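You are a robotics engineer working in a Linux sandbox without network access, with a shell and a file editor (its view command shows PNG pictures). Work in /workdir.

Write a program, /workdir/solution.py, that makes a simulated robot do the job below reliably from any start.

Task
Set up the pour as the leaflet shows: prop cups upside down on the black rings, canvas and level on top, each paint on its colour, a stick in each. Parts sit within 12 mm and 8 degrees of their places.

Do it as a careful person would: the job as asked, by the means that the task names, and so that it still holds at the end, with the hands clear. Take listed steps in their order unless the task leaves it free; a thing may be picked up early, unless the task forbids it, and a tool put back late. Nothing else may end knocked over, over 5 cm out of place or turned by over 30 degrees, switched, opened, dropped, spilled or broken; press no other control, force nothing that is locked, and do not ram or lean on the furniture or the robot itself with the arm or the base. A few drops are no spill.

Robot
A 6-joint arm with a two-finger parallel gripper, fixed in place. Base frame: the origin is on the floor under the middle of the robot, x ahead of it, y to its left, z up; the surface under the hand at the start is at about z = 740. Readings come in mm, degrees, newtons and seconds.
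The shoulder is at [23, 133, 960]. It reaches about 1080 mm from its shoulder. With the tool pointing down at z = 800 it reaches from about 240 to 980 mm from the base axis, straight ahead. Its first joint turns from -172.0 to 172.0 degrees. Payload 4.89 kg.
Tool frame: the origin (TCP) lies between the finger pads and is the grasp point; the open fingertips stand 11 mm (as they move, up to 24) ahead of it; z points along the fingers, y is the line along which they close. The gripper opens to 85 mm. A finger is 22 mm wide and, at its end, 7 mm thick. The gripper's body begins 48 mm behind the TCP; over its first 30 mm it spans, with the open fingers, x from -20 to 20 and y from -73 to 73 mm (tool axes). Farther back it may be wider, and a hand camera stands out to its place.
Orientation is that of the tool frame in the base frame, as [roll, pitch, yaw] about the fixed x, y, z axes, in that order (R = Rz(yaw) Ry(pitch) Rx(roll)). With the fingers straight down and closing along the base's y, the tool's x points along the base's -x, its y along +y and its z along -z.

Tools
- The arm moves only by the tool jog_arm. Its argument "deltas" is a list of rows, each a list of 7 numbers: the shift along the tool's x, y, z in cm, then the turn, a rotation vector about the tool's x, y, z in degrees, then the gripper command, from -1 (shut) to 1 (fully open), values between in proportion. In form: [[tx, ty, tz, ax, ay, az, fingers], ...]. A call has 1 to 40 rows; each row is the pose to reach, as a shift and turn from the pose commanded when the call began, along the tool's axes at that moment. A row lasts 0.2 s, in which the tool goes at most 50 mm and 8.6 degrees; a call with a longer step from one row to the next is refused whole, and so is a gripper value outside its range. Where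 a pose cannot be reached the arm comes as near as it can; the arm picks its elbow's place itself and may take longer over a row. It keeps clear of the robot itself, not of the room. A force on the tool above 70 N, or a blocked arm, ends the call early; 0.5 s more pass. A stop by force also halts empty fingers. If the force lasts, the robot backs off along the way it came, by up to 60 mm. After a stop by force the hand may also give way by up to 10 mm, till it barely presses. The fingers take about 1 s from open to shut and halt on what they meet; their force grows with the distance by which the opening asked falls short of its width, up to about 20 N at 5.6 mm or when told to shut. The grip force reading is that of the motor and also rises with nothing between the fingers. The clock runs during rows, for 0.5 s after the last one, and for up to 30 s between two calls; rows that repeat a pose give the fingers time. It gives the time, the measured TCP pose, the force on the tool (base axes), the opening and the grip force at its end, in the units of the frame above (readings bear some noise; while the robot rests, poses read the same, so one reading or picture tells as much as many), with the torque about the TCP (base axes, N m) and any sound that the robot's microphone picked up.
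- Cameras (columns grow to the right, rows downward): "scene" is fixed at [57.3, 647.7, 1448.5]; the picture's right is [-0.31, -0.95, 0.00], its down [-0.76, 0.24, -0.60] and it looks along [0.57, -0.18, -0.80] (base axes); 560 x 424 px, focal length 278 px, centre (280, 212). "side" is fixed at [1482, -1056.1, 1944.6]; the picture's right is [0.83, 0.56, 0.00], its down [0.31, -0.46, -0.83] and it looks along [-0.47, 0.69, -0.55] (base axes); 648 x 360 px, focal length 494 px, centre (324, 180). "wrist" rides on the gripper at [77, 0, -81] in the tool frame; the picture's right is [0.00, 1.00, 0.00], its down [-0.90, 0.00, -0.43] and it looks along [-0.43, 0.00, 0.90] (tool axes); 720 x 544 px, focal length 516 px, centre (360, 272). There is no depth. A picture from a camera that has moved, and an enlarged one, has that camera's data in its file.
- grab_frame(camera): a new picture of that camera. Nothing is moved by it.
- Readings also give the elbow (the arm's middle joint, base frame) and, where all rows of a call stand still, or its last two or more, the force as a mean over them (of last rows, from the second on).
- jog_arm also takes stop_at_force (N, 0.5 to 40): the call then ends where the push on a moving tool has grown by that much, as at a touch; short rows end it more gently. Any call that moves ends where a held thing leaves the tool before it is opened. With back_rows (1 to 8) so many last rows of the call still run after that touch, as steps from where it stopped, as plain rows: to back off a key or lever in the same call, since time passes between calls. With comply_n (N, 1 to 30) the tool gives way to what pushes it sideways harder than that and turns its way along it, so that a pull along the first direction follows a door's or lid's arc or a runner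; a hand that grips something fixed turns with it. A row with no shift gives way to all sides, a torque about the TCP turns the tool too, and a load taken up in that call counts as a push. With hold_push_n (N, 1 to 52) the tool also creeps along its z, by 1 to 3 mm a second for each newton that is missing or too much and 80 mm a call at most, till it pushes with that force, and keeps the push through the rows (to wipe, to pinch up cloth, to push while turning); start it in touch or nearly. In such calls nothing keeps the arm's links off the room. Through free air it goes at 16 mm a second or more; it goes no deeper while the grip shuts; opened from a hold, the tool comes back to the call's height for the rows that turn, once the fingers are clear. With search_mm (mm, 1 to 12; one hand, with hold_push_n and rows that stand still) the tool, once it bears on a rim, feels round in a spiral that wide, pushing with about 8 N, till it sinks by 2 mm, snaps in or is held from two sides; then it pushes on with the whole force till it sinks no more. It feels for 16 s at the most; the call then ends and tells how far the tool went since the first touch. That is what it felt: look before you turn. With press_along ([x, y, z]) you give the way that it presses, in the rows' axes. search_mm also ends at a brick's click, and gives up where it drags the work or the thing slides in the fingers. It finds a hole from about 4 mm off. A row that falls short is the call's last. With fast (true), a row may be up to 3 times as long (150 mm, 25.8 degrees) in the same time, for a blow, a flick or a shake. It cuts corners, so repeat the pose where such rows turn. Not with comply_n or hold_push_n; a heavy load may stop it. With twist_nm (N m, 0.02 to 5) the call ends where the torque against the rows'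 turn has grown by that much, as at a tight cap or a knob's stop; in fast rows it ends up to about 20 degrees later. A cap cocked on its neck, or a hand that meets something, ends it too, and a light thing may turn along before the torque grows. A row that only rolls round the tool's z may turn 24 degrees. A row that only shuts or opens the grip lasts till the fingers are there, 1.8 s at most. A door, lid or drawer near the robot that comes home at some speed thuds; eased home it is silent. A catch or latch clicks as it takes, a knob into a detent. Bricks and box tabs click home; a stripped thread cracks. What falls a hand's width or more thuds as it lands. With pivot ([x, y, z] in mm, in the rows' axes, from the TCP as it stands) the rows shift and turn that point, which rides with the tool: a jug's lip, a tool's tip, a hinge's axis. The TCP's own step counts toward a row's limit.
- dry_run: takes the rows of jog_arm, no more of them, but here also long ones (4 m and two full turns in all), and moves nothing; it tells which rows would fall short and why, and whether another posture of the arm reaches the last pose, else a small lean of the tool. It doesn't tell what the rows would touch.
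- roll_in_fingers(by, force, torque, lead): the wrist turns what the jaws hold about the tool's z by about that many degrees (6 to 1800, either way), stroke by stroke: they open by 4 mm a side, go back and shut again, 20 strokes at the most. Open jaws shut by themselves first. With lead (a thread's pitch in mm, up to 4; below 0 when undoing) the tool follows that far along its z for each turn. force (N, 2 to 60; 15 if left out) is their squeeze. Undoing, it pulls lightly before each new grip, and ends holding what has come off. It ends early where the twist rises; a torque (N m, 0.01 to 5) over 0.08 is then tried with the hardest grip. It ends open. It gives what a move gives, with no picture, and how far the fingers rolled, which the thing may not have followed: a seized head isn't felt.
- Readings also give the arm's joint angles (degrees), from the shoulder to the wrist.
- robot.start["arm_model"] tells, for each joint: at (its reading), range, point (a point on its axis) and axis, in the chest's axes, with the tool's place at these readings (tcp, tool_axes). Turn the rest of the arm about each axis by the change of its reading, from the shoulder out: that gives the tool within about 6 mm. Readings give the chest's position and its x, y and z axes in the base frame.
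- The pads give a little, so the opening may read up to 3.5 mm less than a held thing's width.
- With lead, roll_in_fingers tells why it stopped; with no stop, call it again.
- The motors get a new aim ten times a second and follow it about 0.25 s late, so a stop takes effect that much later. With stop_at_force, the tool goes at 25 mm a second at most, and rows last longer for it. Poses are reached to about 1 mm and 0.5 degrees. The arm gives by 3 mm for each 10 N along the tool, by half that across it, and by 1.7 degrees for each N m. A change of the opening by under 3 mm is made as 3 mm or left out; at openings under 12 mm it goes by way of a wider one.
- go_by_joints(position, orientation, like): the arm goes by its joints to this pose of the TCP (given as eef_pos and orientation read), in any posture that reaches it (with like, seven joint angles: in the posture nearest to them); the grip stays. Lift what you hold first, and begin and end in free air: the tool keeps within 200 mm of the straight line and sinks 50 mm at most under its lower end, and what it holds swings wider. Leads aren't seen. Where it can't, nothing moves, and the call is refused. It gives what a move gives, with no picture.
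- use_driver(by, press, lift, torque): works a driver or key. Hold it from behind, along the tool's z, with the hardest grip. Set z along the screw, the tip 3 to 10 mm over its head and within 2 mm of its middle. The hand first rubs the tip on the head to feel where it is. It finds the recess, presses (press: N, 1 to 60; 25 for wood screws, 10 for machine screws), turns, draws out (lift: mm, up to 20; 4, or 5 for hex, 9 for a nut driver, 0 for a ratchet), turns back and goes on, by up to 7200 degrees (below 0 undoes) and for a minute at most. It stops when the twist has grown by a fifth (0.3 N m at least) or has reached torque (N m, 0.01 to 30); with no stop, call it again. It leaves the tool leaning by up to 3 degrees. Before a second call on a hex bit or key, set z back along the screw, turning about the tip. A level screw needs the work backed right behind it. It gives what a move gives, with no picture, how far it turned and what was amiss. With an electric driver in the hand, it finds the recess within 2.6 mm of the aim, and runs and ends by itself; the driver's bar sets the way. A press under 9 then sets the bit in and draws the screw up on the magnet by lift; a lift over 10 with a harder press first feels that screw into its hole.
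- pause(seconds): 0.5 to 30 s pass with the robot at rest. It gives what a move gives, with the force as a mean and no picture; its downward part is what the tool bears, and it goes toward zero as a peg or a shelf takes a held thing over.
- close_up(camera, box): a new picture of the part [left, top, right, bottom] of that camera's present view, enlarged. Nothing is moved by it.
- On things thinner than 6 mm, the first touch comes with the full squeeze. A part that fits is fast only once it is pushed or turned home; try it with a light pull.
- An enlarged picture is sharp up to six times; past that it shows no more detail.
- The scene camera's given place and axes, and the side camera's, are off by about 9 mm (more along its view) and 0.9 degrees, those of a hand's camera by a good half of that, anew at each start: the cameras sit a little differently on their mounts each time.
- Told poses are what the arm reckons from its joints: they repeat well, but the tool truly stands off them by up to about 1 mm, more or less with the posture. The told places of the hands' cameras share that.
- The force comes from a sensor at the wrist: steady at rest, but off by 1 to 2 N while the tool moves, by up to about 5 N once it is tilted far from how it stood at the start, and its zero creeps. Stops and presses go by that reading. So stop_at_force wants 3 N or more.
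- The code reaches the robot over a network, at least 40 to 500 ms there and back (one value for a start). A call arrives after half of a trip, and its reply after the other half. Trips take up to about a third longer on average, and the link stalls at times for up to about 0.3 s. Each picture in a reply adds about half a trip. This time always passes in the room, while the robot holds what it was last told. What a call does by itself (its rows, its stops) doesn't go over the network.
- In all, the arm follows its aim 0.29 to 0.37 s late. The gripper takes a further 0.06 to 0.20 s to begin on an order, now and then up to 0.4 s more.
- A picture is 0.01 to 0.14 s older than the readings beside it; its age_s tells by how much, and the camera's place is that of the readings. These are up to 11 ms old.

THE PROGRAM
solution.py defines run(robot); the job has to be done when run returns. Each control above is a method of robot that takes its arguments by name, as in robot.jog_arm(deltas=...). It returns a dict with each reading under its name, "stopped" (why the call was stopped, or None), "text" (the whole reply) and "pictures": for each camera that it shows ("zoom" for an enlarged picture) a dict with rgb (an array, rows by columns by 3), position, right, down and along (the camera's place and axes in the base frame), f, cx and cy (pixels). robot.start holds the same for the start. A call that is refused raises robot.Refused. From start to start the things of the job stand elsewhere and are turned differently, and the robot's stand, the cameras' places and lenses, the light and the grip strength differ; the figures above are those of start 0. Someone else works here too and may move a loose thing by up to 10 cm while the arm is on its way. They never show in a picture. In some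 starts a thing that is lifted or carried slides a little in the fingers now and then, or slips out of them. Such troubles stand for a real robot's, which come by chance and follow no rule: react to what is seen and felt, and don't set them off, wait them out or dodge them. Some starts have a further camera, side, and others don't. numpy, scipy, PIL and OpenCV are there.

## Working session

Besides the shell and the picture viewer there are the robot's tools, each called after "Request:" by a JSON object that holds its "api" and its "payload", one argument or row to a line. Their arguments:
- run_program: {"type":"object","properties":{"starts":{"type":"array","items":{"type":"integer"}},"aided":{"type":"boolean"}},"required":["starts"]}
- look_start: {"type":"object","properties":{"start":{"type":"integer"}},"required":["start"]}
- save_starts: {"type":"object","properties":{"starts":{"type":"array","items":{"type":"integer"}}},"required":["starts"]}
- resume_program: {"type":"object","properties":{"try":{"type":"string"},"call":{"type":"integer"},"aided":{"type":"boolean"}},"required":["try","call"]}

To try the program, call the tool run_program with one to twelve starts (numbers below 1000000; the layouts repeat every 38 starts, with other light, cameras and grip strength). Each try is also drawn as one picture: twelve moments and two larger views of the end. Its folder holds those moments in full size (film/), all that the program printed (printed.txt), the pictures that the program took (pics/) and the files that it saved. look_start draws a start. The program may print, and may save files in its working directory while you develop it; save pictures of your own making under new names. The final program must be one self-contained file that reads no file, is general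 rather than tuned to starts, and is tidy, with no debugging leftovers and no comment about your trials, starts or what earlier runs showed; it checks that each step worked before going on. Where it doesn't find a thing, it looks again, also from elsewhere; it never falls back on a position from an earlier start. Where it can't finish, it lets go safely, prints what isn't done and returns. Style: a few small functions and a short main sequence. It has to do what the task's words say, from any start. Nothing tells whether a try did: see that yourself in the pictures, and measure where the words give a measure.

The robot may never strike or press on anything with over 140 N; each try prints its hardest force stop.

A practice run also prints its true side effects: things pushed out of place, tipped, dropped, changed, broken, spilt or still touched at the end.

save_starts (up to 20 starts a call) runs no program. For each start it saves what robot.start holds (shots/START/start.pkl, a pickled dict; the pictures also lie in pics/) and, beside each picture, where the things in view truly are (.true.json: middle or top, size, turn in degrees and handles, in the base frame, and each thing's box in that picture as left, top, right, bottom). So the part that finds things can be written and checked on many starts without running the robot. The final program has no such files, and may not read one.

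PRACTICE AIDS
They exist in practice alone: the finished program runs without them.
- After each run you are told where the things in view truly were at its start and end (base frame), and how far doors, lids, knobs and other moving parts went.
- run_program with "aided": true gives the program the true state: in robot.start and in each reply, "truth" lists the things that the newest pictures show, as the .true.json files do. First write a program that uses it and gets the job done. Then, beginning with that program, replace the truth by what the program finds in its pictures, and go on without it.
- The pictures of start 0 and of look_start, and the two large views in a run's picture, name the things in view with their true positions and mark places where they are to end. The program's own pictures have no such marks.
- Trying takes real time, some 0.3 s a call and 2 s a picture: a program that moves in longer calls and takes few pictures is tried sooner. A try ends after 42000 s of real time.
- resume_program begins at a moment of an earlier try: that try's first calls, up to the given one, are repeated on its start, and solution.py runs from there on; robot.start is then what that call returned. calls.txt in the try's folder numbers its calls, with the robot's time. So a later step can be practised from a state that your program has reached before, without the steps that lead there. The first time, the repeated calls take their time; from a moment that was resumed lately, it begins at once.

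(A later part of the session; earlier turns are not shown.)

View /workdir/dev/m_scene_0.png

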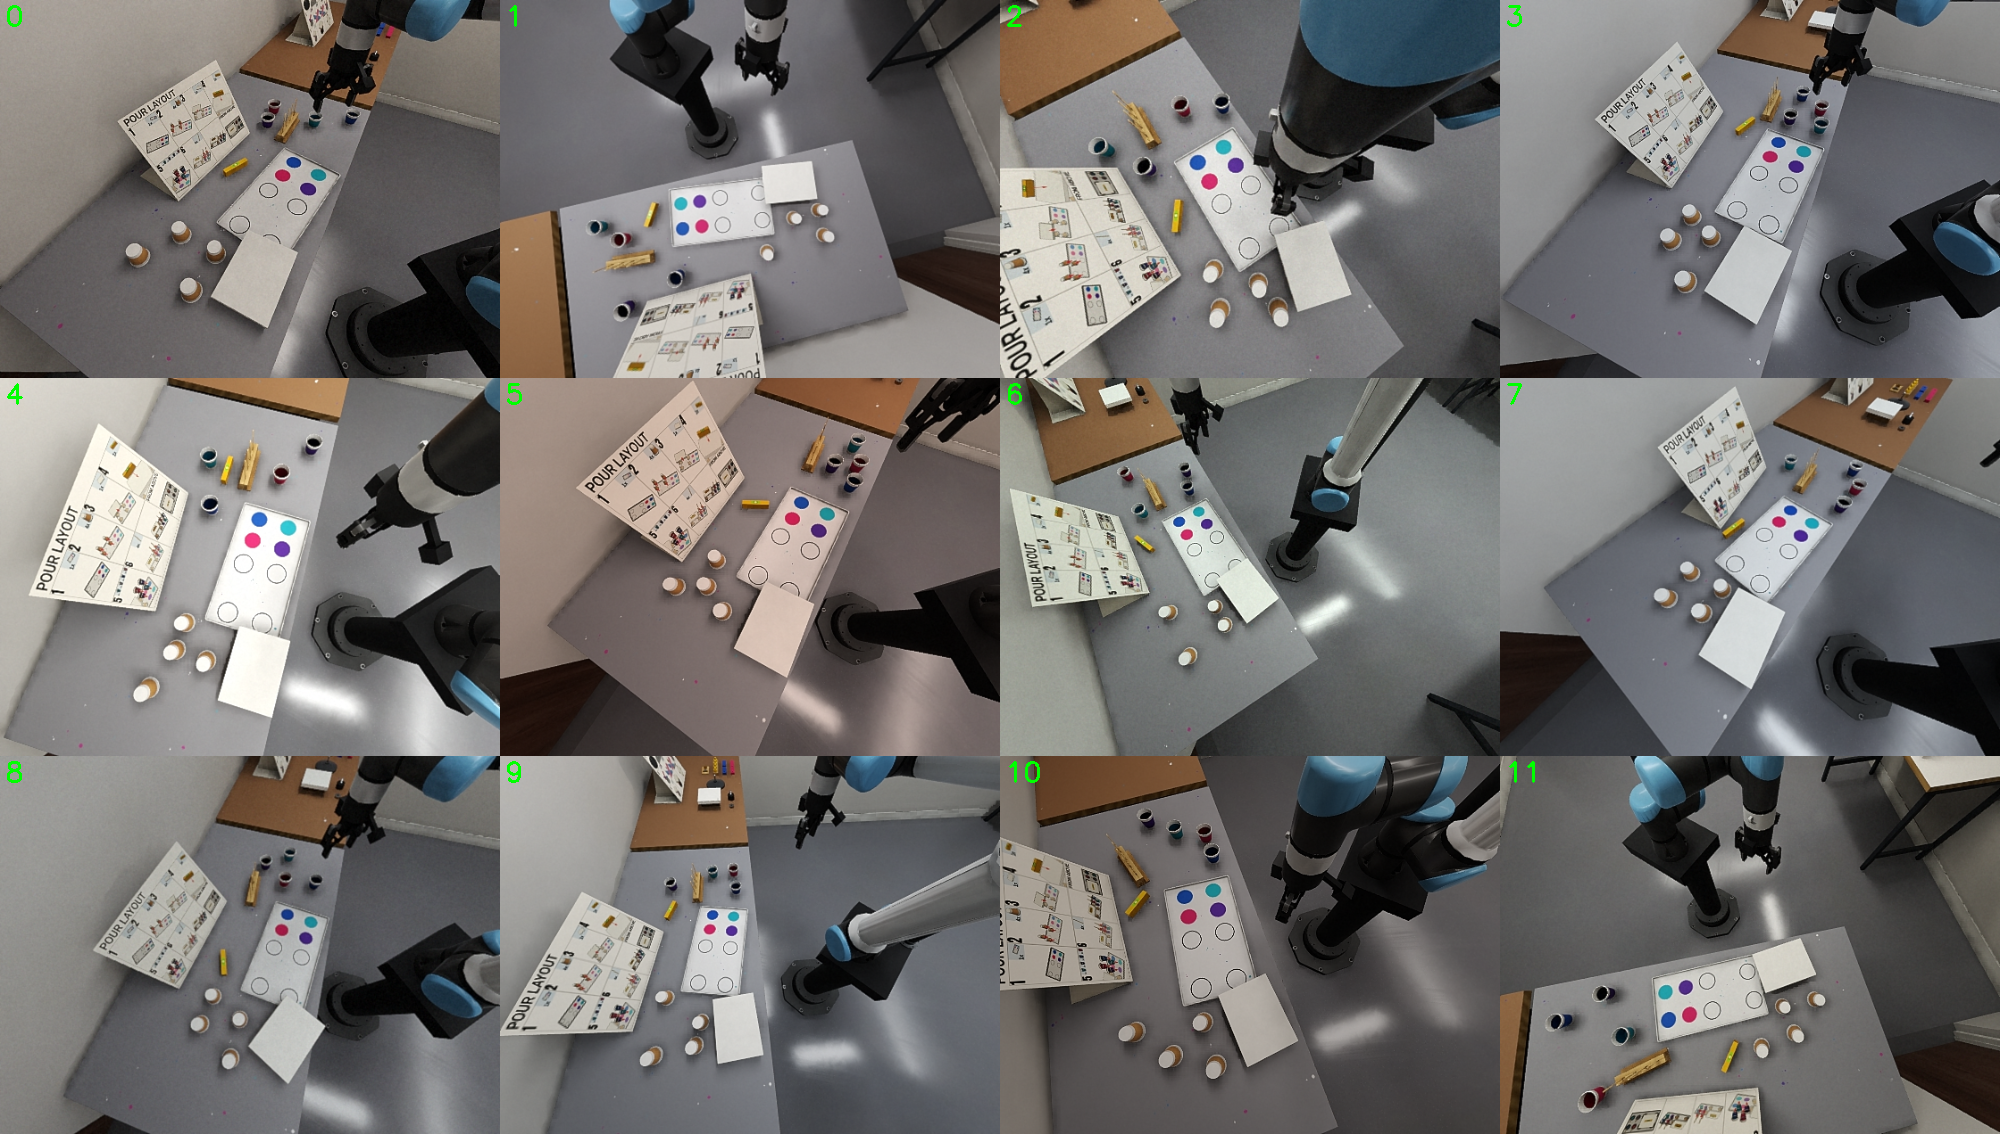

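View /workdir/dev/m_wrist_0.png

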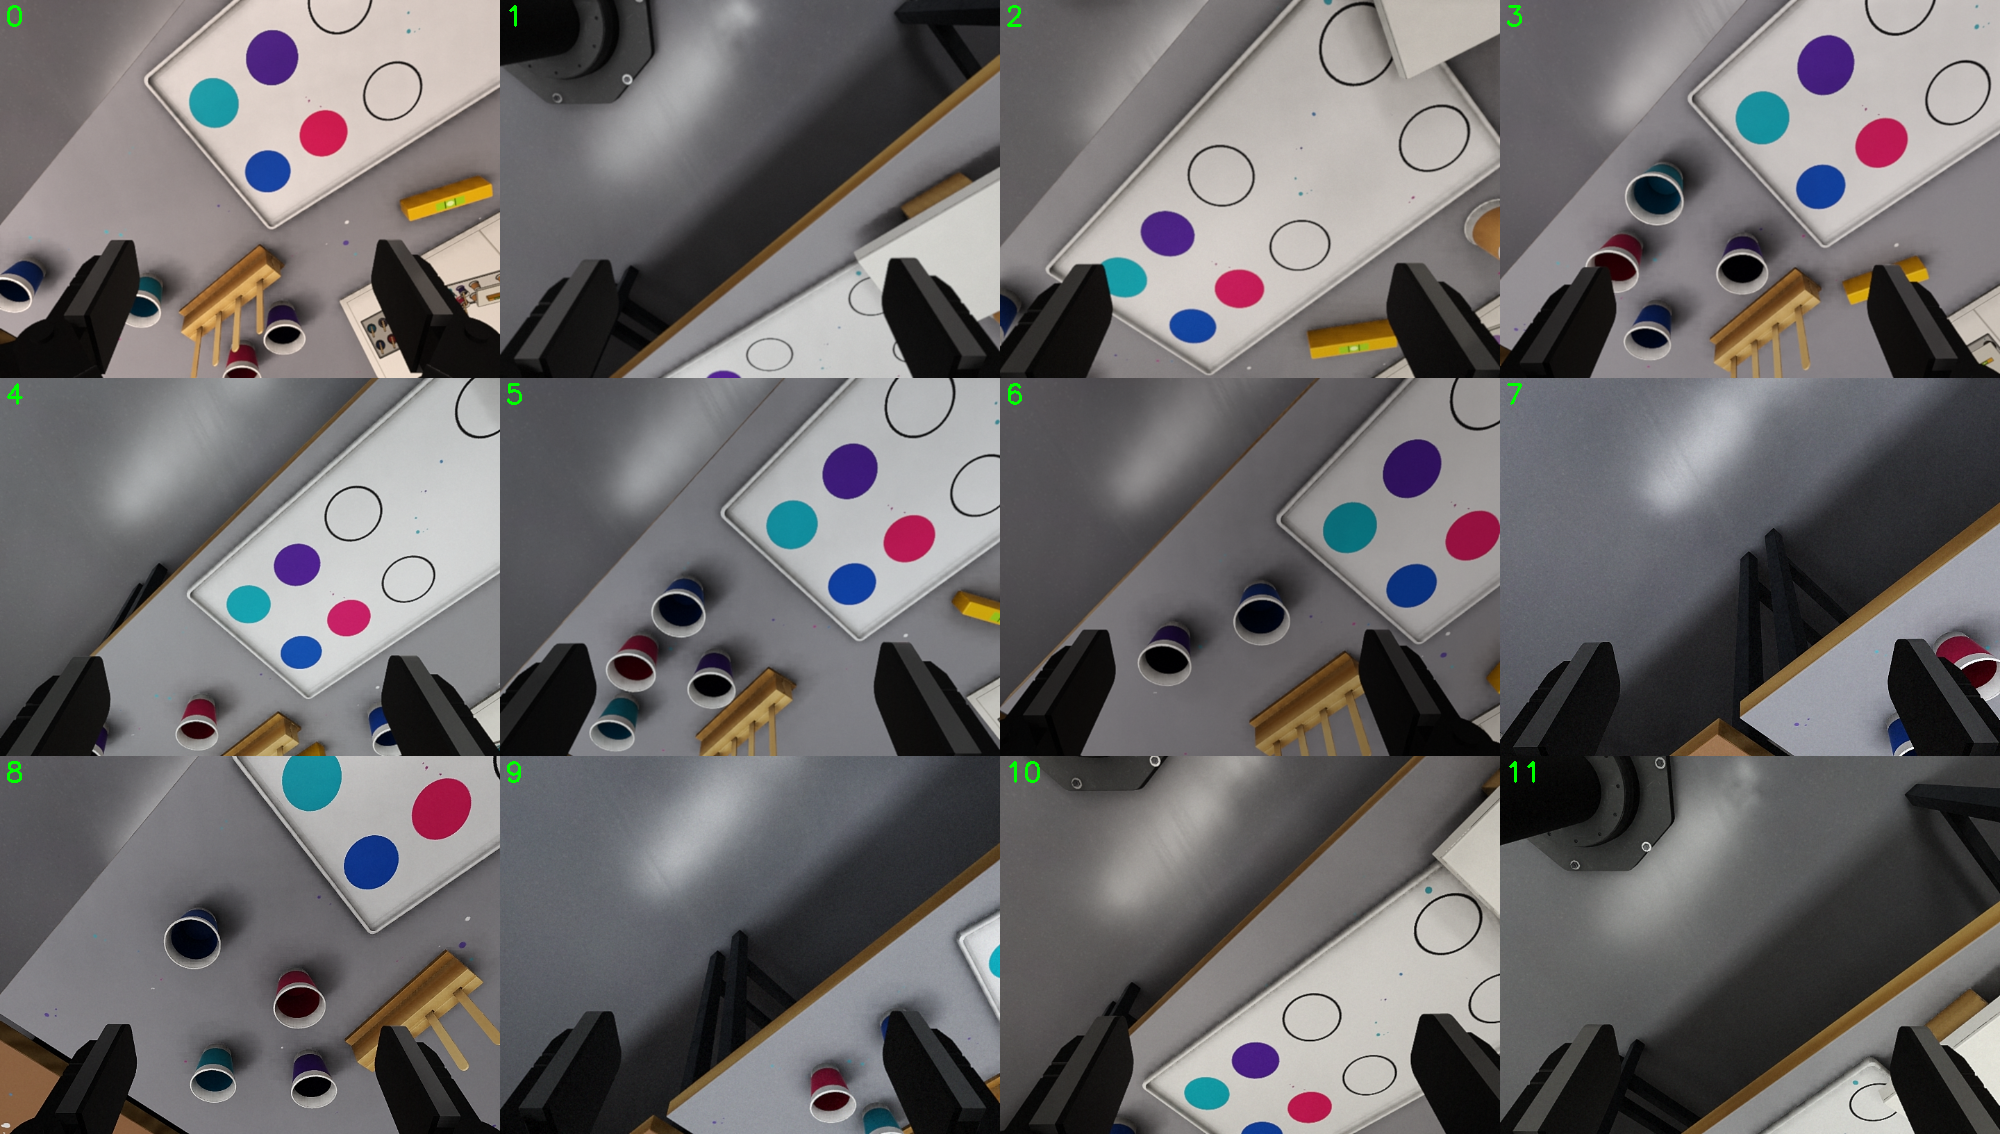

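```bash
cd /workdir && python3 - <<'E'
import pickle,json,numpy as np
for i in range(38):
    T={}
    for c in ('scene','wrist','side'):
        for t in json.load(open(f'/workdir/shots/{i}/pics/000_{c}.true.json'))['things']:
            T[(t['name'],tuple(t['centre']))]=t
    g=lambda n:[t for t in T.values() if n in t['name']]
    f=lambda n,yaw=True:' '.join('(%d,%d%s)'%(t['centre'][0],t['centre'][1],',%d°'%t['yaw'] if yaw else '') for t in g(n))
    print(i,'tray',f('tray'),'canv',f('canvas'),'lev',f('level'),'hold',f('holder'),'| prop',f('prop',0),'| paint',f('banded',0), len(g('stir')))
    print('    ',set((t['name'].split()[-1],tuple(t['size']),t['tilt'],tuple(t['foot_top_z'])) for t in T.values()) if i in (0,1,2,30) else '', set(t['name'] for t in T.values()) if i==0 else '') if i in (0,1,2,30) else None
S=set()
for i in range(38):
    for c in ('scene','wrist','side'):
        for t in json.load(open(f'/workdir/shots/{i}/pics/000_{c}.true.json'))['things']:
            S.add((t['name'],tuple(t['size']),t['tilt'],tuple(t['foot_top_z'])))
for s in sorted(S): print(s)
E
```

```text
0 tray (480,392,-53°) canv (248,564,-44°) lev (652,511,111°) hold (806,240,-45°) | prop (352,653) (269,738) (441,739) (407,865) | paint (930,258) (770,-38) (849,317) (797,124) 4
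     {('level', (100.0, 18.0, 28.0), 0, (740.0, 768.0)), ('cup', (55.0, 54.0, 56.0), 0, (740.0, 796.0)), ('cup', (55.0, 54.0, 56.0), 180, (740.0, 796.0)), ('holder', (170.0, 50.0, 36.0), 0, (740.0, 776.0)), ('tray', (420.0, 240.0, 12.0), 0, (740.0, 752.0)), ('canvas', (203.0, 152.0, 17.0), 0, (780.0, 797.0)), ('stick', (114.0, 10.0, 2.0), 90, (746.0, 860.0))} {'marked pouring tray', 'short stir stick', 'purple banded cup', 'blue banded cup', 'empty prop cup', 'pink banded cup', 'stick holder', 'teal banded cup', 'pocket level', 'oblong blank canvas'}
1 tray (470,551,-51°) canv (227,727,-53°) (227,727,-53°) lev (630,315,-164°) hold  | prop (509,799) (252,894) (335,822) (330,961) | paint (764,280) (766,547) (963,447) (776,171) 4
     {('block', (70.0, 135.0, 40.0), 0, (740.0, 780.0)), ('level', (100.0, 18.0, 28.0), 0, (740.0, 768.0)), ('cup', (55.0, 54.0, 56.0), 0, (740.0, 796.0)), ('cup', (55.0, 54.0, 56.0), 180, (740.0, 796.0)), ('tray', (420.0, 240.0, 12.0), 0, (740.0, 752.0)), ('canvas', (203.0, 152.0, 17.0), 0, (780.0, 797.0)), ('stick', (114.0, 10.0, 2.0), 90, (746.0, 860.0))} 
2 tray (464,410,-45°) canv (209,566,-62°) (209,566,-62°) lev (627,519,-79°) hold  | prop (476,652) (268,715) (432,753) (338,660) | paint (714,155) (579,114) (764,391) (926,358) 4
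     {('block', (70.0, 135.0, 40.0), 0, (740.0, 780.0)), ('level', (100.0, 18.0, 28.0), 0, (740.0, 768.0)), ('cup', (55.0, 54.0, 56.0), 0, (740.0, 796.0)), ('cup', (55.0, 54.0, 56.0), 180, (740.0, 796.0)), ('tray', (420.0, 240.0, 12.0), 0, (740.0, 752.0)), ('canvas', (203.0, 152.0, 17.0), 0, (780.0, 797.0)), ('stick', (114.0, 10.0, 2.0), 90, (746.0, 860.0))} 
3 tray (467,388,-50°) canv (199,593,-53°) lev (738,384,114°) hold (806,234,-43°) | prop (345,661) (249,764) (435,695) (383,774) | paint (690,64) (799,89) (694,206) (602,120) 4
4 tray (513,402,-47°) canv (261,567,-46°) lev (883,326,-44°) hold  | prop (476,692) (346,686) (419,753) (362,867) | paint (761,177) (776,444) (808,14) (941,364) 1
5 tray (430,435,-45°) canv (189,594,-42°) lev (617,529,72°) hold (790,224,-39°) | prop (439,716) (270,734) (359,765) (386,864) | paint (670,97) (591,160) (698,189) (775,57) 4
6 tray (504,372,-41°) canv (262,530,-37°) lev (757,455,-21°) hold (833,198,-44°) | prop (366,627) (308,681) (532,697) (400,820) | paint (1006,139) (676,132) (732,29) (835,315) 4
7 tray (566,506,-47°) canv (260,658,-35°) lev (640,661,128°) hold  | prop (402,716) (333,781) (473,820) (392,891) | paint (782,124) (899,90) (692,222) (977,370) 0
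8 tray (379,405,-49°) canv (128,575,-68°) lev (456,650,-22°) hold (710,386,-37°) | prop (245,689) (152,770) (360,738) (295,816) | paint (672,243) (596,131) (799,268) (790,143) 4
9 tray (530,375,-54°) canv (246,556,-40°) lev (834,390,116°) hold  | prop (357,638) (317,705) (526,667) (404,822) | paint (767,10) (676,91) (941,290) (842,91) 0
10 tray (478,489,-49°) canv (217,653,-39°) (217,653,-39°) lev (752,500,87°) hold  | prop (353,737) (261,822) (520,851) (386,856) | paint (682,145) (611,214) (921,183) (791,181) 0
11 tray (496,520,-43°) canv (242,699,-38°) (242,699,-38°) lev (619,708,-171°) hold  | prop (373,781) (282,873) (536,788) (430,866) | paint (958,401) (859,129) (701,194) (765,354) 4
12 tray (508,417,-42°) canv (277,571,-47°) lev (778,454,11°) hold  | prop (517,700) (300,778) (462,792) (390,733) | paint (725,135) (759,240) (941,319) (823,173) 3
13 tray (477,470,146°) canv (97,618,-34°) lev (815,306,-106°) hold (735,241,-45°) | prop (262,681) (181,751) (352,758) (251,820) | paint (490,134) (776,50) (592,190) (899,272) 4
14 tray (432,453,128°) canv (188,635,-46°) lev (784,361,-70°) hold  | prop (303,706) (241,768) (445,741) (348,830) | paint (680,46) (613,219) (763,117) (966,267) 1
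15 tray (496,410,122°) canv (180,610,-61°) lev (552,659,128°) hold  | prop (344,663) (279,729) (496,763) (324,833) | paint (633,93) (761,128) (883,63) (711,195) 3
16 tray (362,437,-38°) canv (52,663,-61°) lev (727,431,110°) hold  | prop (238,696) (160,774) (303,776) (216,869) | paint (862,199) (705,30) (561,184) (666,233) 0
17 tray (439,515,-49°) canv (154,742,-46°) lev (594,632,-79°) hold (819,363,-73°) | prop (446,769) (267,810) (418,884) (310,922) | paint (675,202) (601,274) (651,345) (779,159) 4
18 tray (544,494,-49°) canv (229,691,-45°) lev (852,438,-36°) hold  | prop (391,738) (319,792) (452,791) (377,869) | paint (763,83) (714,149) (955,212) (761,237) 0
19 tray (432,459,-47°) canv (151,632,-38°) lev (501,677,-79°) hold (738,297,-66°) | prop (289,698) (227,768) (413,757) (330,872) | paint (687,160) (610,236) (645,41) (845,383) 4
20 tray (444,496,-50°) canv (168,677,-72°) lev (638,638,143°) hold  | prop (323,763) (231,854) (414,799) (410,966) | paint (899,372) (789,182) (810,450) (576,233) 4
21 tray (522,403,-44°) canv (242,556,-40°) lev (460,229,142°) hold  | prop (352,640) (304,714) (424,711) (388,806) | paint (818,234) (714,19) (821,441) (853,-21) 4
22 tray (468,476,-43°) canv (162,692,-51°) lev (574,645,179°) hold (777,288,-46°) | prop (322,729) (219,822) (464,725) (413,879) | paint (735,187) (906,212) (587,211) (757,439) 4
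23 tray (517,433,-46°) canv (248,587,-54°) lev (851,391,177°) hold  | prop (366,670) (294,757) (535,681) (328,844) | paint (954,151) (618,166) (688,212) (861,95) 0
24 tray (490,483,-44°) canv (186,644,-48°) lev (723,488,-35°) hold (754,280,-44°) | prop (324,734) (222,810) (421,787) (395,917) | paint (700,201) (891,388) (935,277) (863,144) 4
25 tray (410,458,-38°) canv (122,589,-52°) lev (769,444,-113°) hold (691,260,-45°) | prop (233,696) (170,753) (279,771) (218,864) | paint (508,120) (641,123) (785,316) (803,109) 4
26 tray (443,352,-44°) canv (138,606,-51°) lev (591,522,105°) hold (733,189,-34°) | prop (436,642) (240,702) (400,734) (287,805) | paint (685,-32) (595,63) (691,382) (875,90) 2
27 tray (552,418,-40°) canv (279,579,-58°) lev (575,696,-42°) hold  | prop (409,653) (338,742) (479,747) (583,802) | paint (740,62) (677,160) (855,32) (783,234) 4
28 tray (564,408,137°) canv (271,565,-49°) (271,565,-49°) lev (752,492,-51°) hold  | prop (406,671) (318,718) (607,768) (456,783) | paint (811,109) (724,149) (897,58) (978,125) 1
29 tray (438,445,-36°) canv (187,612,-33°) (187,612,-33°) lev (870,359,4°) hold  | prop (311,704) (221,789) (378,770) (265,858) | paint (681,39) (642,123) (772,293) (790,35) 1
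30 tray (494,327,-46°) canv (181,565,-48°) lev (656,445,116°) hold (738,106,-6°) | prop (514,594) (303,635) (485,682) (228,705) | paint (904,66) (611,38) (832,-71) (787,339) 4
     {('level', (100.0, 18.0, 28.0), 0, (740.0, 768.0)), ('cup', (55.0, 54.0, 56.0), 0, (740.0, 796.0)), ('cup', (55.0, 54.0, 56.0), 180, (740.0, 796.0)), ('holder', (170.0, 50.0, 36.0), 0, (740.0, 776.0)), ('tray', (420.0, 240.0, 12.0), 0, (740.0, 752.0)), ('canvas', (203.0, 152.0, 17.0), 0, (780.0, 797.0)), ('stick', (114.0, 10.0, 2.0), 90, (746.0, 860.0))} 
31 tray (483,556,-55°) canv (181,678,-40°) (181,678,-40°) lev (815,540,113°) hold  | prop (290,765) (203,851) (337,822) (282,921) | paint (678,286) (592,220) (709,141) (915,447) 0
32 tray (399,459,-45°) canv (120,658,-52°) (120,658,-52°) lev (539,627,-165°) hold  | prop (264,755) (159,808) (399,744) (349,846) | paint (835,271) (606,294) (668,517) (787,392) 1
33 tray (565,571,-44°) canv (234,701,-45°) lev (857,455,-44°) hold  | prop (373,759) (318,818) (466,865) (416,953) | paint (791,94) (692,123) (721,318) (618,256) 4
34 tray (485,518,-46°) canv (235,681,-67°) lev (643,629,-149°) hold (733,306,-47°) | prop (512,791) (281,870) (588,820) (413,826) | paint (645,248) (874,463) (881,345) (747,116) 4
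35 tray (558,368,-44°) canv (282,581,-49°) (282,581,-49°) lev (806,375,-69°) hold  | prop (577,631) (396,657) (520,724) (536,818) | paint (1008,45) (926,-19) (1067,215) (783,107) 3
36 tray (475,484,-40°) canv (168,687,-33°) (168,687,-33°) lev (486,730,150°) hold  | prop (340,747) (237,821) (481,856) (433,933) | paint (764,130) (693,279) (933,203) (919,380) 4
37 tray (491,446,-44°) canv (186,587,-39°) (186,587,-39°) lev (728,239,-51°) hold  | prop (308,662) (254,740) (384,740) (350,839) | paint (518,164) (849,438) (942,119) (784,28) 3
('blue banded cup', (55.0, 54.0, 56.0), 0, (740.0, 796.0))
('canvas rest block', (70.0, 135.0, 40.0), 0, (740.0, 780.0))
('empty prop cup', (55.0, 54.0, 56.0), 180, (740.0, 796.0))
('marked pouring tray', (420.0, 240.0, 12.0), 0, (740.0, 752.0))
('oblong blank canvas', (203.0, 152.0, 17.0), 0, (780.0, 797.0))
('pink banded cup', (55.0, 54.0, 56.0), 0, (740.0, 796.0))
('pocket level', (100.0, 18.0, 28.0), 0, (740.0, 768.0))
('purple banded cup', (55.0, 54.0, 56.0), 0, (740.0, 796.0))
('short stir stick', (114.0, 10.0, 2.0), 90, (746.0, 860.0))
('stick holder', (170.0, 50.0, 36.0), 0, (740.0, 776.0))
('teal banded cup', (55.0, 54.0, 56.0), 0, (740.0, 796.0))
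```

```bash
cd /workdir && cat > dev/base.py <<'E'
import numpy as np, cv2, pickle
from scipy.spatial.transform import Rotation as Rot, Slerp

def rot(o): return Rot.from_euler('xyz', o, degrees=True)
def down(yaw, pitch=0.0):
    """tool pointing down, camera looking toward heading yaw; pitch>0 leans the fingers toward the heading"""
    return Rot.from_euler('z', yaw, degrees=True)*Rot.from_euler('y', -pitch, degrees=True)*Rot.from_matrix(np.diag([-1.,1,-1]))
class Arm:
    def __init__(s, robot):
        s.r=robot; s.last=robot.start; s.p=np.array(s.last['eef_pos']); s.R=rot(s.last['orientation']); s.g=1.0
    def rows(s, p, R, g, step=40, turn=7.5):
        p=np.array(p,float)
        rv=(s.R.inv()*R).as_rotvec(degrees=True); d=s.R.inv().apply(p-s.p)
        n=max(1,int(np.ceil(max(np.linalg.norm(d)/step,np.linalg.norm(rv)/turn))))
        return [[*(d*k/n/10),*(rv*k/n),g] for k in range(1,n+1)]
    def move(s,p,R=None,g=None,step=40,turn=7.5,hold=1,**kw):
        R=s.R if R is None else R; g=s.g if g is None else g
        rows=s.rows(p,R,g,step,turn); rows+= [rows[-1]]*hold
        s.last=s.r.jog_arm(deltas=[[float(v) for v in r] for r in rows],**kw); s.g=g
        s.p=np.array(p,float); s.R=R
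        if s.last['stopped'] or np.linalg.norm(s.p-s.last['eef_pos'])>3:
            print('stopped',s.last['stopped'],s.p,s.last['eef_pos'])
            s.p=np.array(s.last['eef_pos']); s.R=rot(s.last['orientation'])
        return s.last
E
cat dev/base.py > solution.py; cat >> solution.py <<'E'

def run(robot):
    a=Arm(robot)
    r=robot.close_up(camera='scene',box=[130,60,290,230]); print(r['text']); print({k:{x:(y.shape if x=='rgb' else y) for x,y in v.items()} for k,v in r['pictures'].items()})
    r=a.move([520,450,1100],down(45,0)); print(r['text'], r['pictures'].keys())
    r=a.move([560,480,1000],down(45,30)); print(r['text'], r['pictures'].keys())
    r=robot.grab_frame(camera='wrist'); print(r['text'])
    for b in ([0,0,360,272],[360,0,720,272],[0,272,360,544],[360,272,720,544]):
        robot.close_up(camera='wrist',box=b)
    r=a.move([450,380,1100],down(45,0)); print(r['text'])
    r=robot.grab_frame(camera='wrist')
    r=a.move([450,380,1200],down(45,-25)); print(r['text'])
    r=robot.grab_frame(camera='wrist')
E
```

```text
(no output)
```

Request:
{"api": "run_program", "payload": {
  "starts": [0],
  "aided": true
}}

```text
start 0: the program ran to its end; ended at 9 s after 12 calls; force stops 0; side effects: none; picture: runs/004_start0/film.png
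truly, at the start (base frame, mm): marked pouring tray middle [480.0, 392.0, 746.0], turned -53.0 degrees; empty prop cup middle [352.0, 653.0, 768.0], turned -44.0 degrees; empty prop cup middle [269.0, 738.0, 768.0], turned -51.0 degrees; empty prop cup middle [441.0, 739.0, 768.0], turned -45.0 degrees; empty prop cup middle [407.0, 865.0, 768.0], turned -79.0 degrees; oblong blank canvas middle [248.0, 564.0, 788.0], turned -44.0 degrees; pocket level middle [652.0, 511.0, 754.0], turned 111.0 degrees; pink banded cup middle [930.0, 258.0, 768.0], turned -115.0 degrees; short stir stick middle [765.0, 282.0, 803.0], turned -45.0 degrees; blue banded cup middle [770.0, -38.0, 768.0], turned 178.0 degrees; short stir stick middle [793.0, 253.0, 803.0], turned -45.0 degrees; purple banded cup middle [849.0, 317.0, 768.0], turned -25.0 degrees; short stir stick middle [819.0, 227.0, 803.0], turned 135.0 degrees; teal banded cup middle [797.0, 124.0, 768.0], turned 148.0 degrees; short stir stick middle [847.0, 199.0, 803.0], turned 135.0 degrees; stick holder middle [806.0, 240.0, 758.0], turned -45.0 degrees
truly, at the end (base frame, mm): marked pouring tray middle [480.0, 392.0, 746.0], turned -53.0 degrees; empty prop cup middle [352.0, 653.0, 768.0], turned -44.0 degrees; empty prop cup middle [269.0, 738.0, 768.0], turned -51.0 degrees; empty prop cup middle [441.0, 739.0, 768.0], turned -45.0 degrees; empty prop cup middle [407.0, 865.0, 768.0], turned -79.0 degrees; oblong blank canvas middle [248.0, 564.0, 788.0], turned -44.0 degrees; pocket level middle [652.0, 511.0, 754.0], turned 111.0 degrees; pink banded cup middle [930.0, 258.0, 768.0], turned -115.0 degrees; short stir stick middle [765.0, 282.0, 803.0], turned -45.0 degrees; blue banded cup middle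 [770.0, -38.0, 768.0], turned 178.0 degrees; short stir stick middle [793.0, 253.0, 803.0], turned -45.0 degrees; purple banded cup middle [849.0, 317.0, 768.0], turned -25.0 degrees; short stir stick middle [819.0, 227.0, 803.0], turned 135.0 degrees; teal banded cup middle [797.0, 124.0, 768.0], turned 148.0 degrees
2.49 times; it has an f, cx and cy of its own
{'zoom': {'position': array([  57.3,  647.7, 1448.5]), 'right': array([-0.3054, -0.9522,  0.    ]), 'down': array([-0.7626,  0.2446, -0.5988]), 'along': array([ 0.5702, -0.1829, -0.8009]), 'f': 692.2, 'cx': 454.6, 'cy': 379.1, 'age_s': 0.087, 'rgb': (424, 560, 3)}}
t: 2.5
eef_pos: [519.8, 450.2, 1099.7]
orientation: [-179.8, -0.1, -135.3]
contact_force: [0.0, 0.0, 0.2]
torque: [0.01, -0.02, 0.0]
finger_gap: 85.3
grasp_force: 0.2
joint angles: [32.5, 19.0, 0.0, 74.0, 93.0, 90.2, -12.2]
elbow: [173.3, 80.0, 1362.1]
joints allow a turn about the tool's z of: [180.0, -160.0]
chest position: [-0.1, 0.0, 960.1]
chest axes: [[1.0, 0.0001, 0.0], [-0.0001, 1.0, 0.0], [0.0, 0.0, 1.0]] dict_keys([])
t: 4.2
eef_pos: [560.5, 480.3, 1000.5]
orientation: [-180.0, 30.0, -134.8]
contact_force: [-3.0, -0.6, 1.1]
torque: [0.09, -0.31, -0.14]
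finger_gap: 85.3
grasp_force: 0.0
joint angles: [30.0, 18.3, 0.0, 102.8, 150.2, 82.4, -13.3]
elbow: [172.0, 73.0, 1363.9]
joints allow a turn about the tool's z of: [180.0, -160.0]
chest position: [-0.1, 0.0, 960.1]
chest axes: [[1.0, 0.0, 0.0], [0.0, 1.0, 0.0], [0.0, 0.0, 1.0]] dict_keys([])
taken
t: 7.1
eef_pos: [449.7, 379.8, 1100.3]
orientation: [-179.9, 0.0, -134.8]
contact_force: [0.2, 0.3, 0.5]
torque: [-0.02, 0.02, -0.01]
finger_gap: 85.3
grasp_force: 0.1
joint angles: [30.0, 5.1, 0.0, 91.0, 96.1, 90.1, -15.2]
elbow: [89.2, 24.9, 1383.0]
joints allow a turn about the tool's z of: [190.0, -160.0]
chest position: [-0.1, 0.0, 960.1]
chest axes: [[1.0, 0.0, 0.0], [0.0, 1.0, 0.0], [0.0, 0.0, 1.0]]
t: 8.9
eef_pos: [449.4, 380.0, 1199.9]
orientation: [180.0, -24.7, -135.0]
contact_force: [2.4, 0.5, -0.1]
torque: [-0.1, 0.28, -0.05]
finger_gap: 85.3
grasp_force: 0.1
joint angles: [32.4, 22.6, 0.0, 51.4, 49.8, 95.2, -11.5]
elbow: [193.9, 93.0, 1351.9]
joints allow a turn about the tool's z of: [180.0, -160.0]
chest position: [-0.1, 0.0, 960.1]
chest axes: [[1.0, 0.0, 0.0], [0.0, 1.0, 0.0], [0.0, 0.0, 1.0]]
```

```bash
cd /workdir && ls -R runs/004_start0 | head -80; cat runs/004_start0/calls.txt
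```

```text
runs/004_start0:
calls.txt
film
film.png
pics
printed.txt
solution.py

runs/004_start0/film:
00_0s.png
01_0s.png
02_0s.png
03_5s.png
04_5s.png
05_5s.png
06_5s.png
07_5s.png
08_5s.png
09_9s.png
10_9s.png
11_9s.png

runs/004_start0/pics:
000_scene.json
000_scene.png
000_side.json
000_side.png
000_wrist.json
000_wrist.png
001_zoom.json
001_zoom.png
004_wrist.json
004_wrist.png
005_zoom.json
005_zoom.png
006_zoom.json
006_zoom.png
007_zoom.json
007_zoom.png
008_zoom.json
008_zoom.png
011_wrist.json
011_wrist.png
013_wrist.json
013_wrist.png
1 0.1 s close_up
2 2.5 s jog_arm
3 4.2 s jog_arm
4 4.4 s grab_frame
5 4.6 s close_up
6 4.8 s close_up
7 5.0 s close_up
8 5.1 s close_up
9 7.1 s jog_arm
10 7.2 s grab_frame
11 8.9 s jog_arm
12 9.0 s grab_frame
```

View /workdir/runs/004_start0/pics/004_wrist.png

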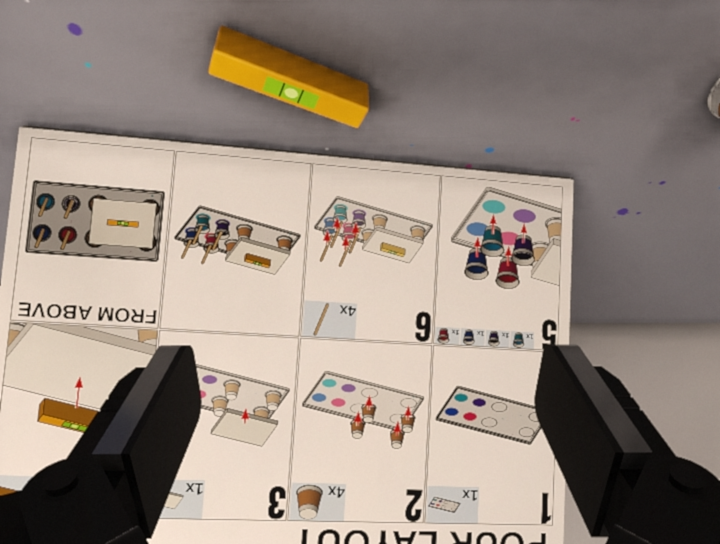

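View /workdir/runs/004_start0/pics/001_zoom.png

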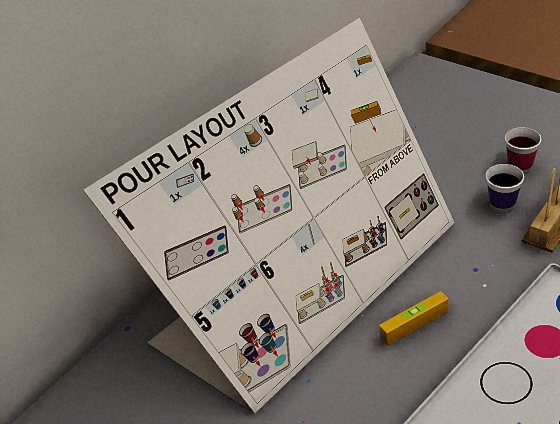

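View /workdir/runs/004_start0/pics/013_wrist.png

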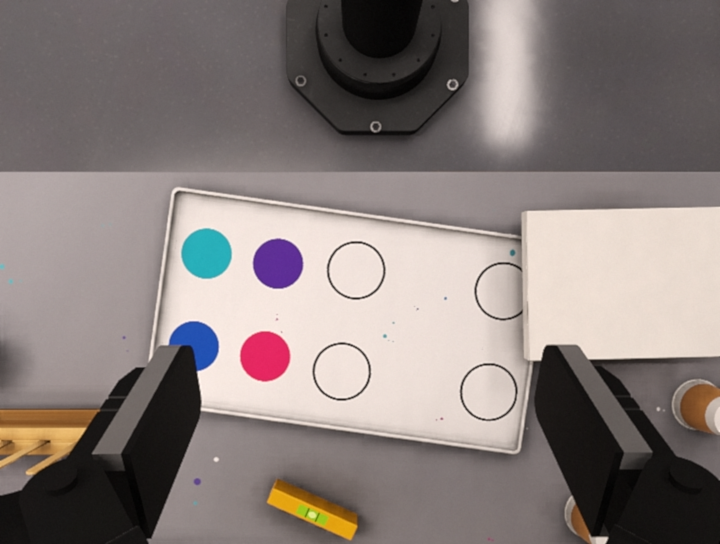

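```bash
cd /workdir && python3 -c "
import cv2,numpy as np
I=[cv2.imread(f'runs/004_start0/pics/00{k}_zoom.png') for k in (5,6,7,8)]
im=np.vstack([np.hstack(I[:2]),np.hstack(I[2:])])[::-1,::-1]
cv2.imwrite('dev/leaf.png',im)
cv2.imwrite('dev/leaf2.png',cv2.resize(im[420:820,700:1440],None,fx=2,fy=2,interpolation=cv2.INTER_CUBIC))
"
```

```text
(no output)
```

View /workdir/dev/leaf.png

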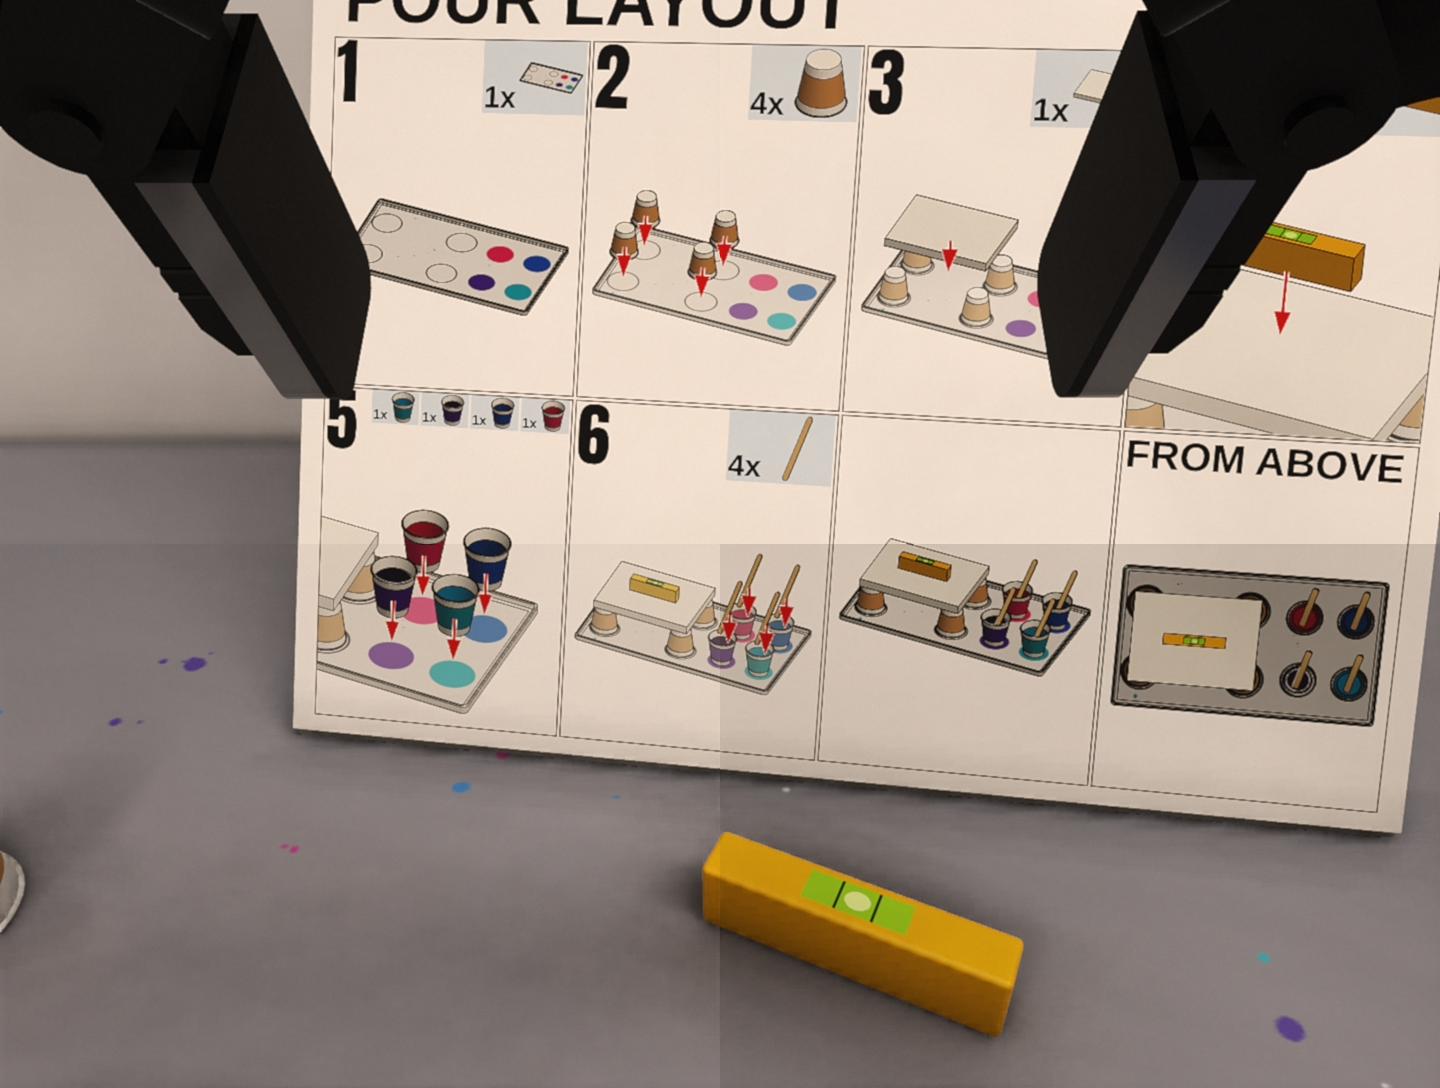

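View /workdir/runs/004_start0/film.png

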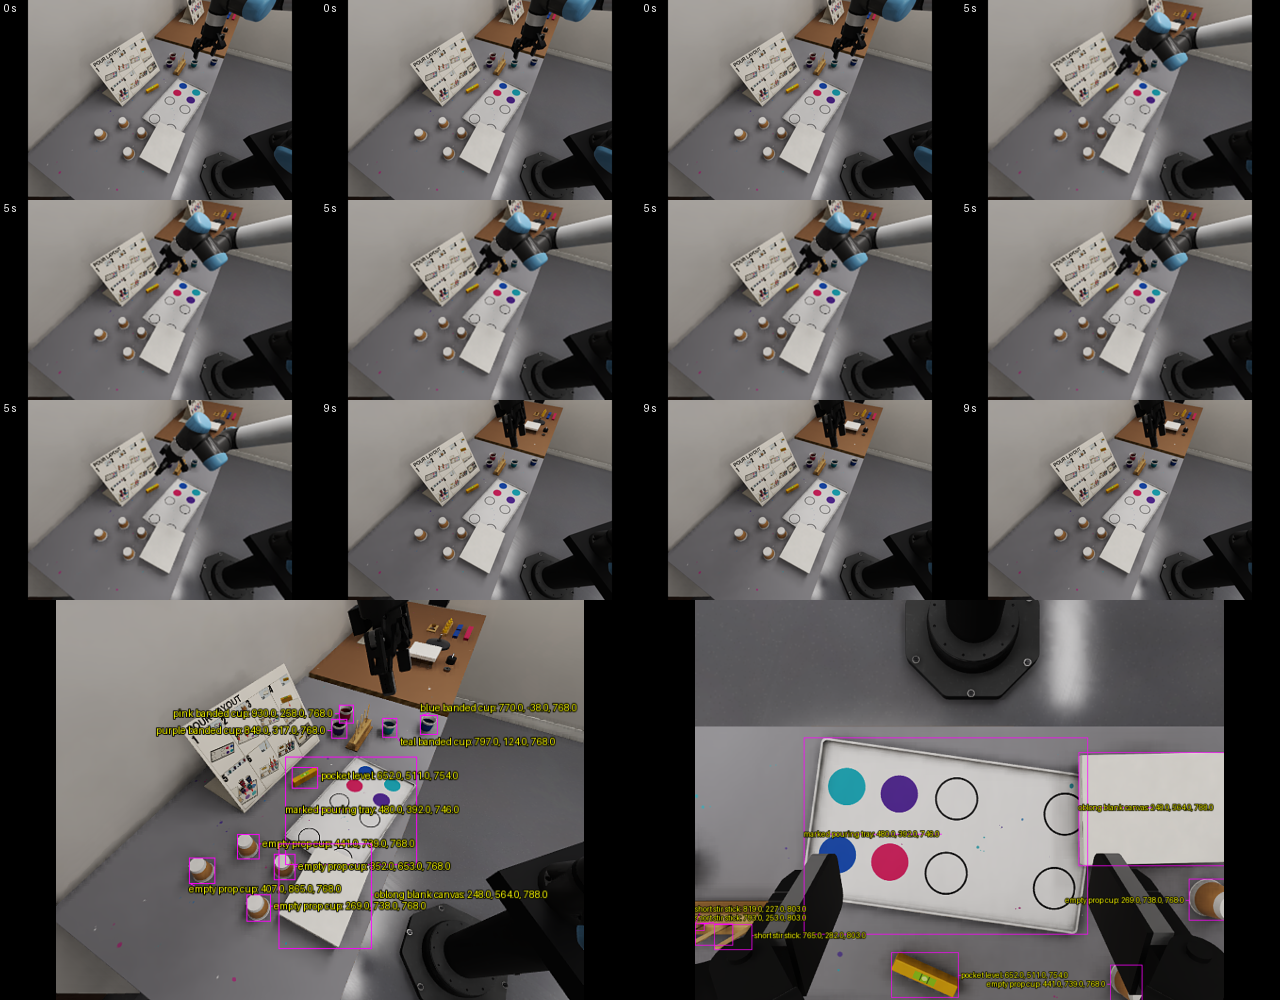

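```bash
cd /workdir && cat > dev/common.py <<'E'
import pickle,json,numpy as np,cv2,glob,os
def truth(i):
    T={}
    for c in ('scene','wrist','side'):
        f=f'/workdir/shots/{i}/pics/000_{c}.true.json'
        if os.path.exists(f):
            for t in json.load(open(f))['things']: T[(t['name'],tuple(t['centre']))]=t
    return list(T.values())
def start(i): return pickle.load(open(f'/workdir/shots/{i}/start.pkl','rb'))
def loadpic(png):
    d=json.load(open(png[:-4]+'.json')); d={k:(np.array(v) if isinstance(v,list) else v) for k,v in d.items()}
    d['rgb']=cv2.imread(png)[:,:,::-1].copy(); return d
def proj(c,P):
    d=np.asarray(P,float)-c['position']; z=d@c['along']
    return np.stack([c['cx']+c['f']*(d@c['right'])/z,c['cy']+c['f']*(d@c['down'])/z],-1)
def hit(c,uv,z):
    uv=np.asarray(uv,float); r=c['along']+((uv[...,0]-c['cx'])/c['f'])[...,None]*c['right']+((uv[...,1]-c['cy'])/c['f'])[...,None]*c['down']
    return c['position']+r*((z-c['position'][2])/r[...,2])[...,None]
E
python3 - <<'E'
import sys; sys.path.insert(0,'/workdir/dev')
from common import *
c=loadpic('/workdir/runs/004_start0/pics/013_wrist.png')
px={'teal':(206,253),'purple':(278,263.5),'blue':(194,346),'pink':(265,356),'r1':(356,270),'r2':(341.5,371),'r3':(504,291),'r4':(488.5,392)}
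y=np.radians(-53);R=np.array([[np.cos(y),np.sin(y)],[-np.sin(y),np.cos(y)]])
for k,v in px.items(): print(k,R@(hit(c,v,742)[:2]-[480,392]))
e=hit(c,[(0,172),(719,172)],740);print('edge',e,(e[:,0]+e[:,1])/2**.5)
for i in range(38):
    T=truth(i); g=lambda n:[t for t in T if n in t['name']]
    tr=g('tray')[0]; cv=g('blank')[0]; yaw=tr['yaw']; yaw=yaw-180 if yaw>90 else yaw
    y=np.radians(yaw);R=np.array([[np.cos(y),np.sin(y)],[-np.sin(y),np.cos(y)]])
    l=lambda t:np.round(R@(np.array(t['centre'][:2])-tr['centre'][:2])).astype(int).tolist()
    u=lambda t:round((t['centre'][0]+t['centre'][1])/2**.5)
    print(i,'tray u',u(tr),yaw,'canvas u',u(cv),'rel',l(cv),cv['yaw']-yaw,'level',l(g('level')[0]),'rmax prop %d paint %d stick %d'%tuple(max([np.hypot(t['centre'][0]-60,t['centre'][1]) for t in g(n)]+[0]) for n in('prop','banded','stir')))
E
```

```text
teal [166.65389454 -55.96673422]
purple [ 86.98298525 -55.52580706]
blue [165.99436006  47.01447489]
pink [87.26717298 47.07393863]
r1 [  1.39612205 -60.33624408]
r2 [ 1.78292191 51.74781397]
r3 [-162.33921239  -60.06342797]
r4 [-161.35439778   52.19459226]
edge [[632.6922267    2.33357211 740.        ]
 [ 75.8673683  559.85051506 740.        ]] [449.03104856 449.52042624]
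0 tray u 617 -53.0 canvas u 574 rel [-277, -82] 9.0 level [8, 209] rmax prop 932 paint 907 stick 811
1 tray u 722 -51.0 canvas u 675 rel [-290, -78] -2.0 level [284, -24] rmax prop 998 paint 1007 stick 854
2 tray u 618 -45.0 canvas u 548 rel [-291, -70] -17.0 level [38, 192] rmax prop 839 paint 937 stick 844
3 tray u 605 -50.0 canvas u 560 rel [-329, -74] -3.0 level [177, 205] rmax prop 838 paint 744 stick 811
4 tray u 647 -47.0 canvas u 585 rel [-293, -72] 1.0 level [308, 219] rmax prop 918 paint 953 stick 806
5 tray u 612 -45.0 canvas u 554 rel [-283, -58] 3.0 level [66, 199] rmax prop 923 paint 717 stick 797
6 tray u 619 -41.0 canvas u 560 rel [-286, -40] 4.0 level [136, 229] rmax prop 887 paint 956 stick 829
7 tray u 758 -47.0 canvas u 649 rel [-320, -120] 12.0 level [-63, 160] rmax prop 950 paint 988 stick 0
8 tray u 554 -49.0 canvas u 497 rel [-293, -78] -19.0 level [-134, 219] rmax prop 849 paint 786 stick 779
9 tray u 640 -54.0 canvas u 567 rel [-313, -123] 14.0 level [167, 255] rmax prop 891 paint 927 stick 0
10 tray u 684 -49.0 canvas u 615 rel [-295, -89] 10.0 level [171, 214] rmax prop 967 paint 880 stick 0
11 tray u 718 -43.0 canvas u 665 rel [-308, -42] 5.0 level [-38, 221] rmax prop 941 paint 983 stick 917
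12 tray u 654 -42.0 canvas u 600 rel [-275, -40] -5.0 level [176, 208] rmax prop 888 paint 936 stick 842
13 tray u 670 -34.0 canvas u 506 rel [-398, -90] 0.0 level [372, 53] rmax prop 841 paint 881 stick 744
14 tray u 626 -52.0 canvas u 582 rel [-294, -80] 6.0 level [289, 221] rmax prop 878 paint 944 stick 682
15 tray u 641 -58.0 canvas u 559 rel [-337, -162] -3.0 level [-181, 179] rmax prop 878 paint 825 stick 809
16 tray u 565 -38.0 canvas u 506 rel [-383, -13] -23.0 level [291, 220] rmax prop 882 paint 826 stick 0
17 tray u 675 -49.0 canvas u 634 rel [-358, -66] 3.0 level [13, 194] rmax prop 955 paint 736 stick 851
18 tray u 734 -49.0 canvas u 651 rel [-355, -108] 4.0 level [244, 196] rmax prop 925 paint 919 stick 0
19 tray u 630 -47.0 canvas u 554 rel [-318, -88] 9.0 level [-112, 199] rmax prop 912 paint 873 stick 743
20 tray u 665 -50.0 canvas u 598 rel [-316, -95] -22.0 level [16, 240] rmax prop 1027 paint 917 stick 816
21 tray u 654 -44.0 canvas u 564 rel [-308, -84] 4.0 level [76, -168] rmax prop 870 paint 879 stick 776
22 tray u 668 -43.0 canvas u 604 rel [-371, -51] -8.0 level [-38, 196] rmax prop 947 paint 872 stick 796
23 tray u 672 -46.0 canvas u 590 rel [-298, -87] -8.0 level [262, 211] rmax prop 885 paint 906 stick 0
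24 tray u 688 -44.0 canvas u 587 rel [-331, -95] -4.0 level [164, 165] rmax prop 976 paint 917 stick 774
25 tray u 614 -38.0 canvas u 503 rel [-308, -74] -14.0 level [292, 210] rmax prop 878 paint 790 stick 706
26 tray u 562 -44.0 canvas u 526 rel [-396, -29] -7.0 level [-12, 225] rmax prop 836 paint 819 stick 738
27 tray u 686 -40.0 canvas u 607 rel [-313, -52] -18.0 level [-161, 228] rmax prop 957 paint 795 stick 911
28 tray u 687 -43.0 canvas u 591 rel [-321, -85] -6.0 level [80, 190] rmax prop 942 paint 926 stick 906
29 tray u 624 -36.0 canvas u 565 rel [-301, -12] 3.0 level [400, 184] rmax prop 882 paint 769 stick 710
30 tray u 581 -46.0 canvas u 528 rel [-389, -60] -2.0 level [28, 199] rmax prop 803 paint 846 stick 742
31 tray u 735 -55.0 canvas u 607 rel [-273, -177] 15.0 level [204, 263] rmax prop 947 paint 964 stick 0
32 tray u 607 -45.0 canvas u 550 rel [-338, -57] -7.0 level [-20, 218] rmax prop 894 paint 825 stick 679
33 tray u 803 -44.0 canvas u 661 rel [-328, -136] -1.0 level [291, 119] rmax prop 1017 paint 737 stick 877
34 tray u 709 -46.0 canvas u 648 rel [-291, -67] -21.0 level [30, 191] rmax prop 975 paint 936 stick 759
35 tray u 655 -44.0 canvas u 610 rel [-347, -39] -5.0 level [174, 177] rmax prop 946 paint 1029 stick 911
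36 tray u 678 -40.0 canvas u 605 rel [-366, -42] 7.0 level [-150, 196] rmax prop 1004 paint 939 stick 816
37 tray u 663 -44.0 canvas u 547 rel [-317, -110] 5.0 level [314, 16] rmax prop 887 paint 902 stick 801
```

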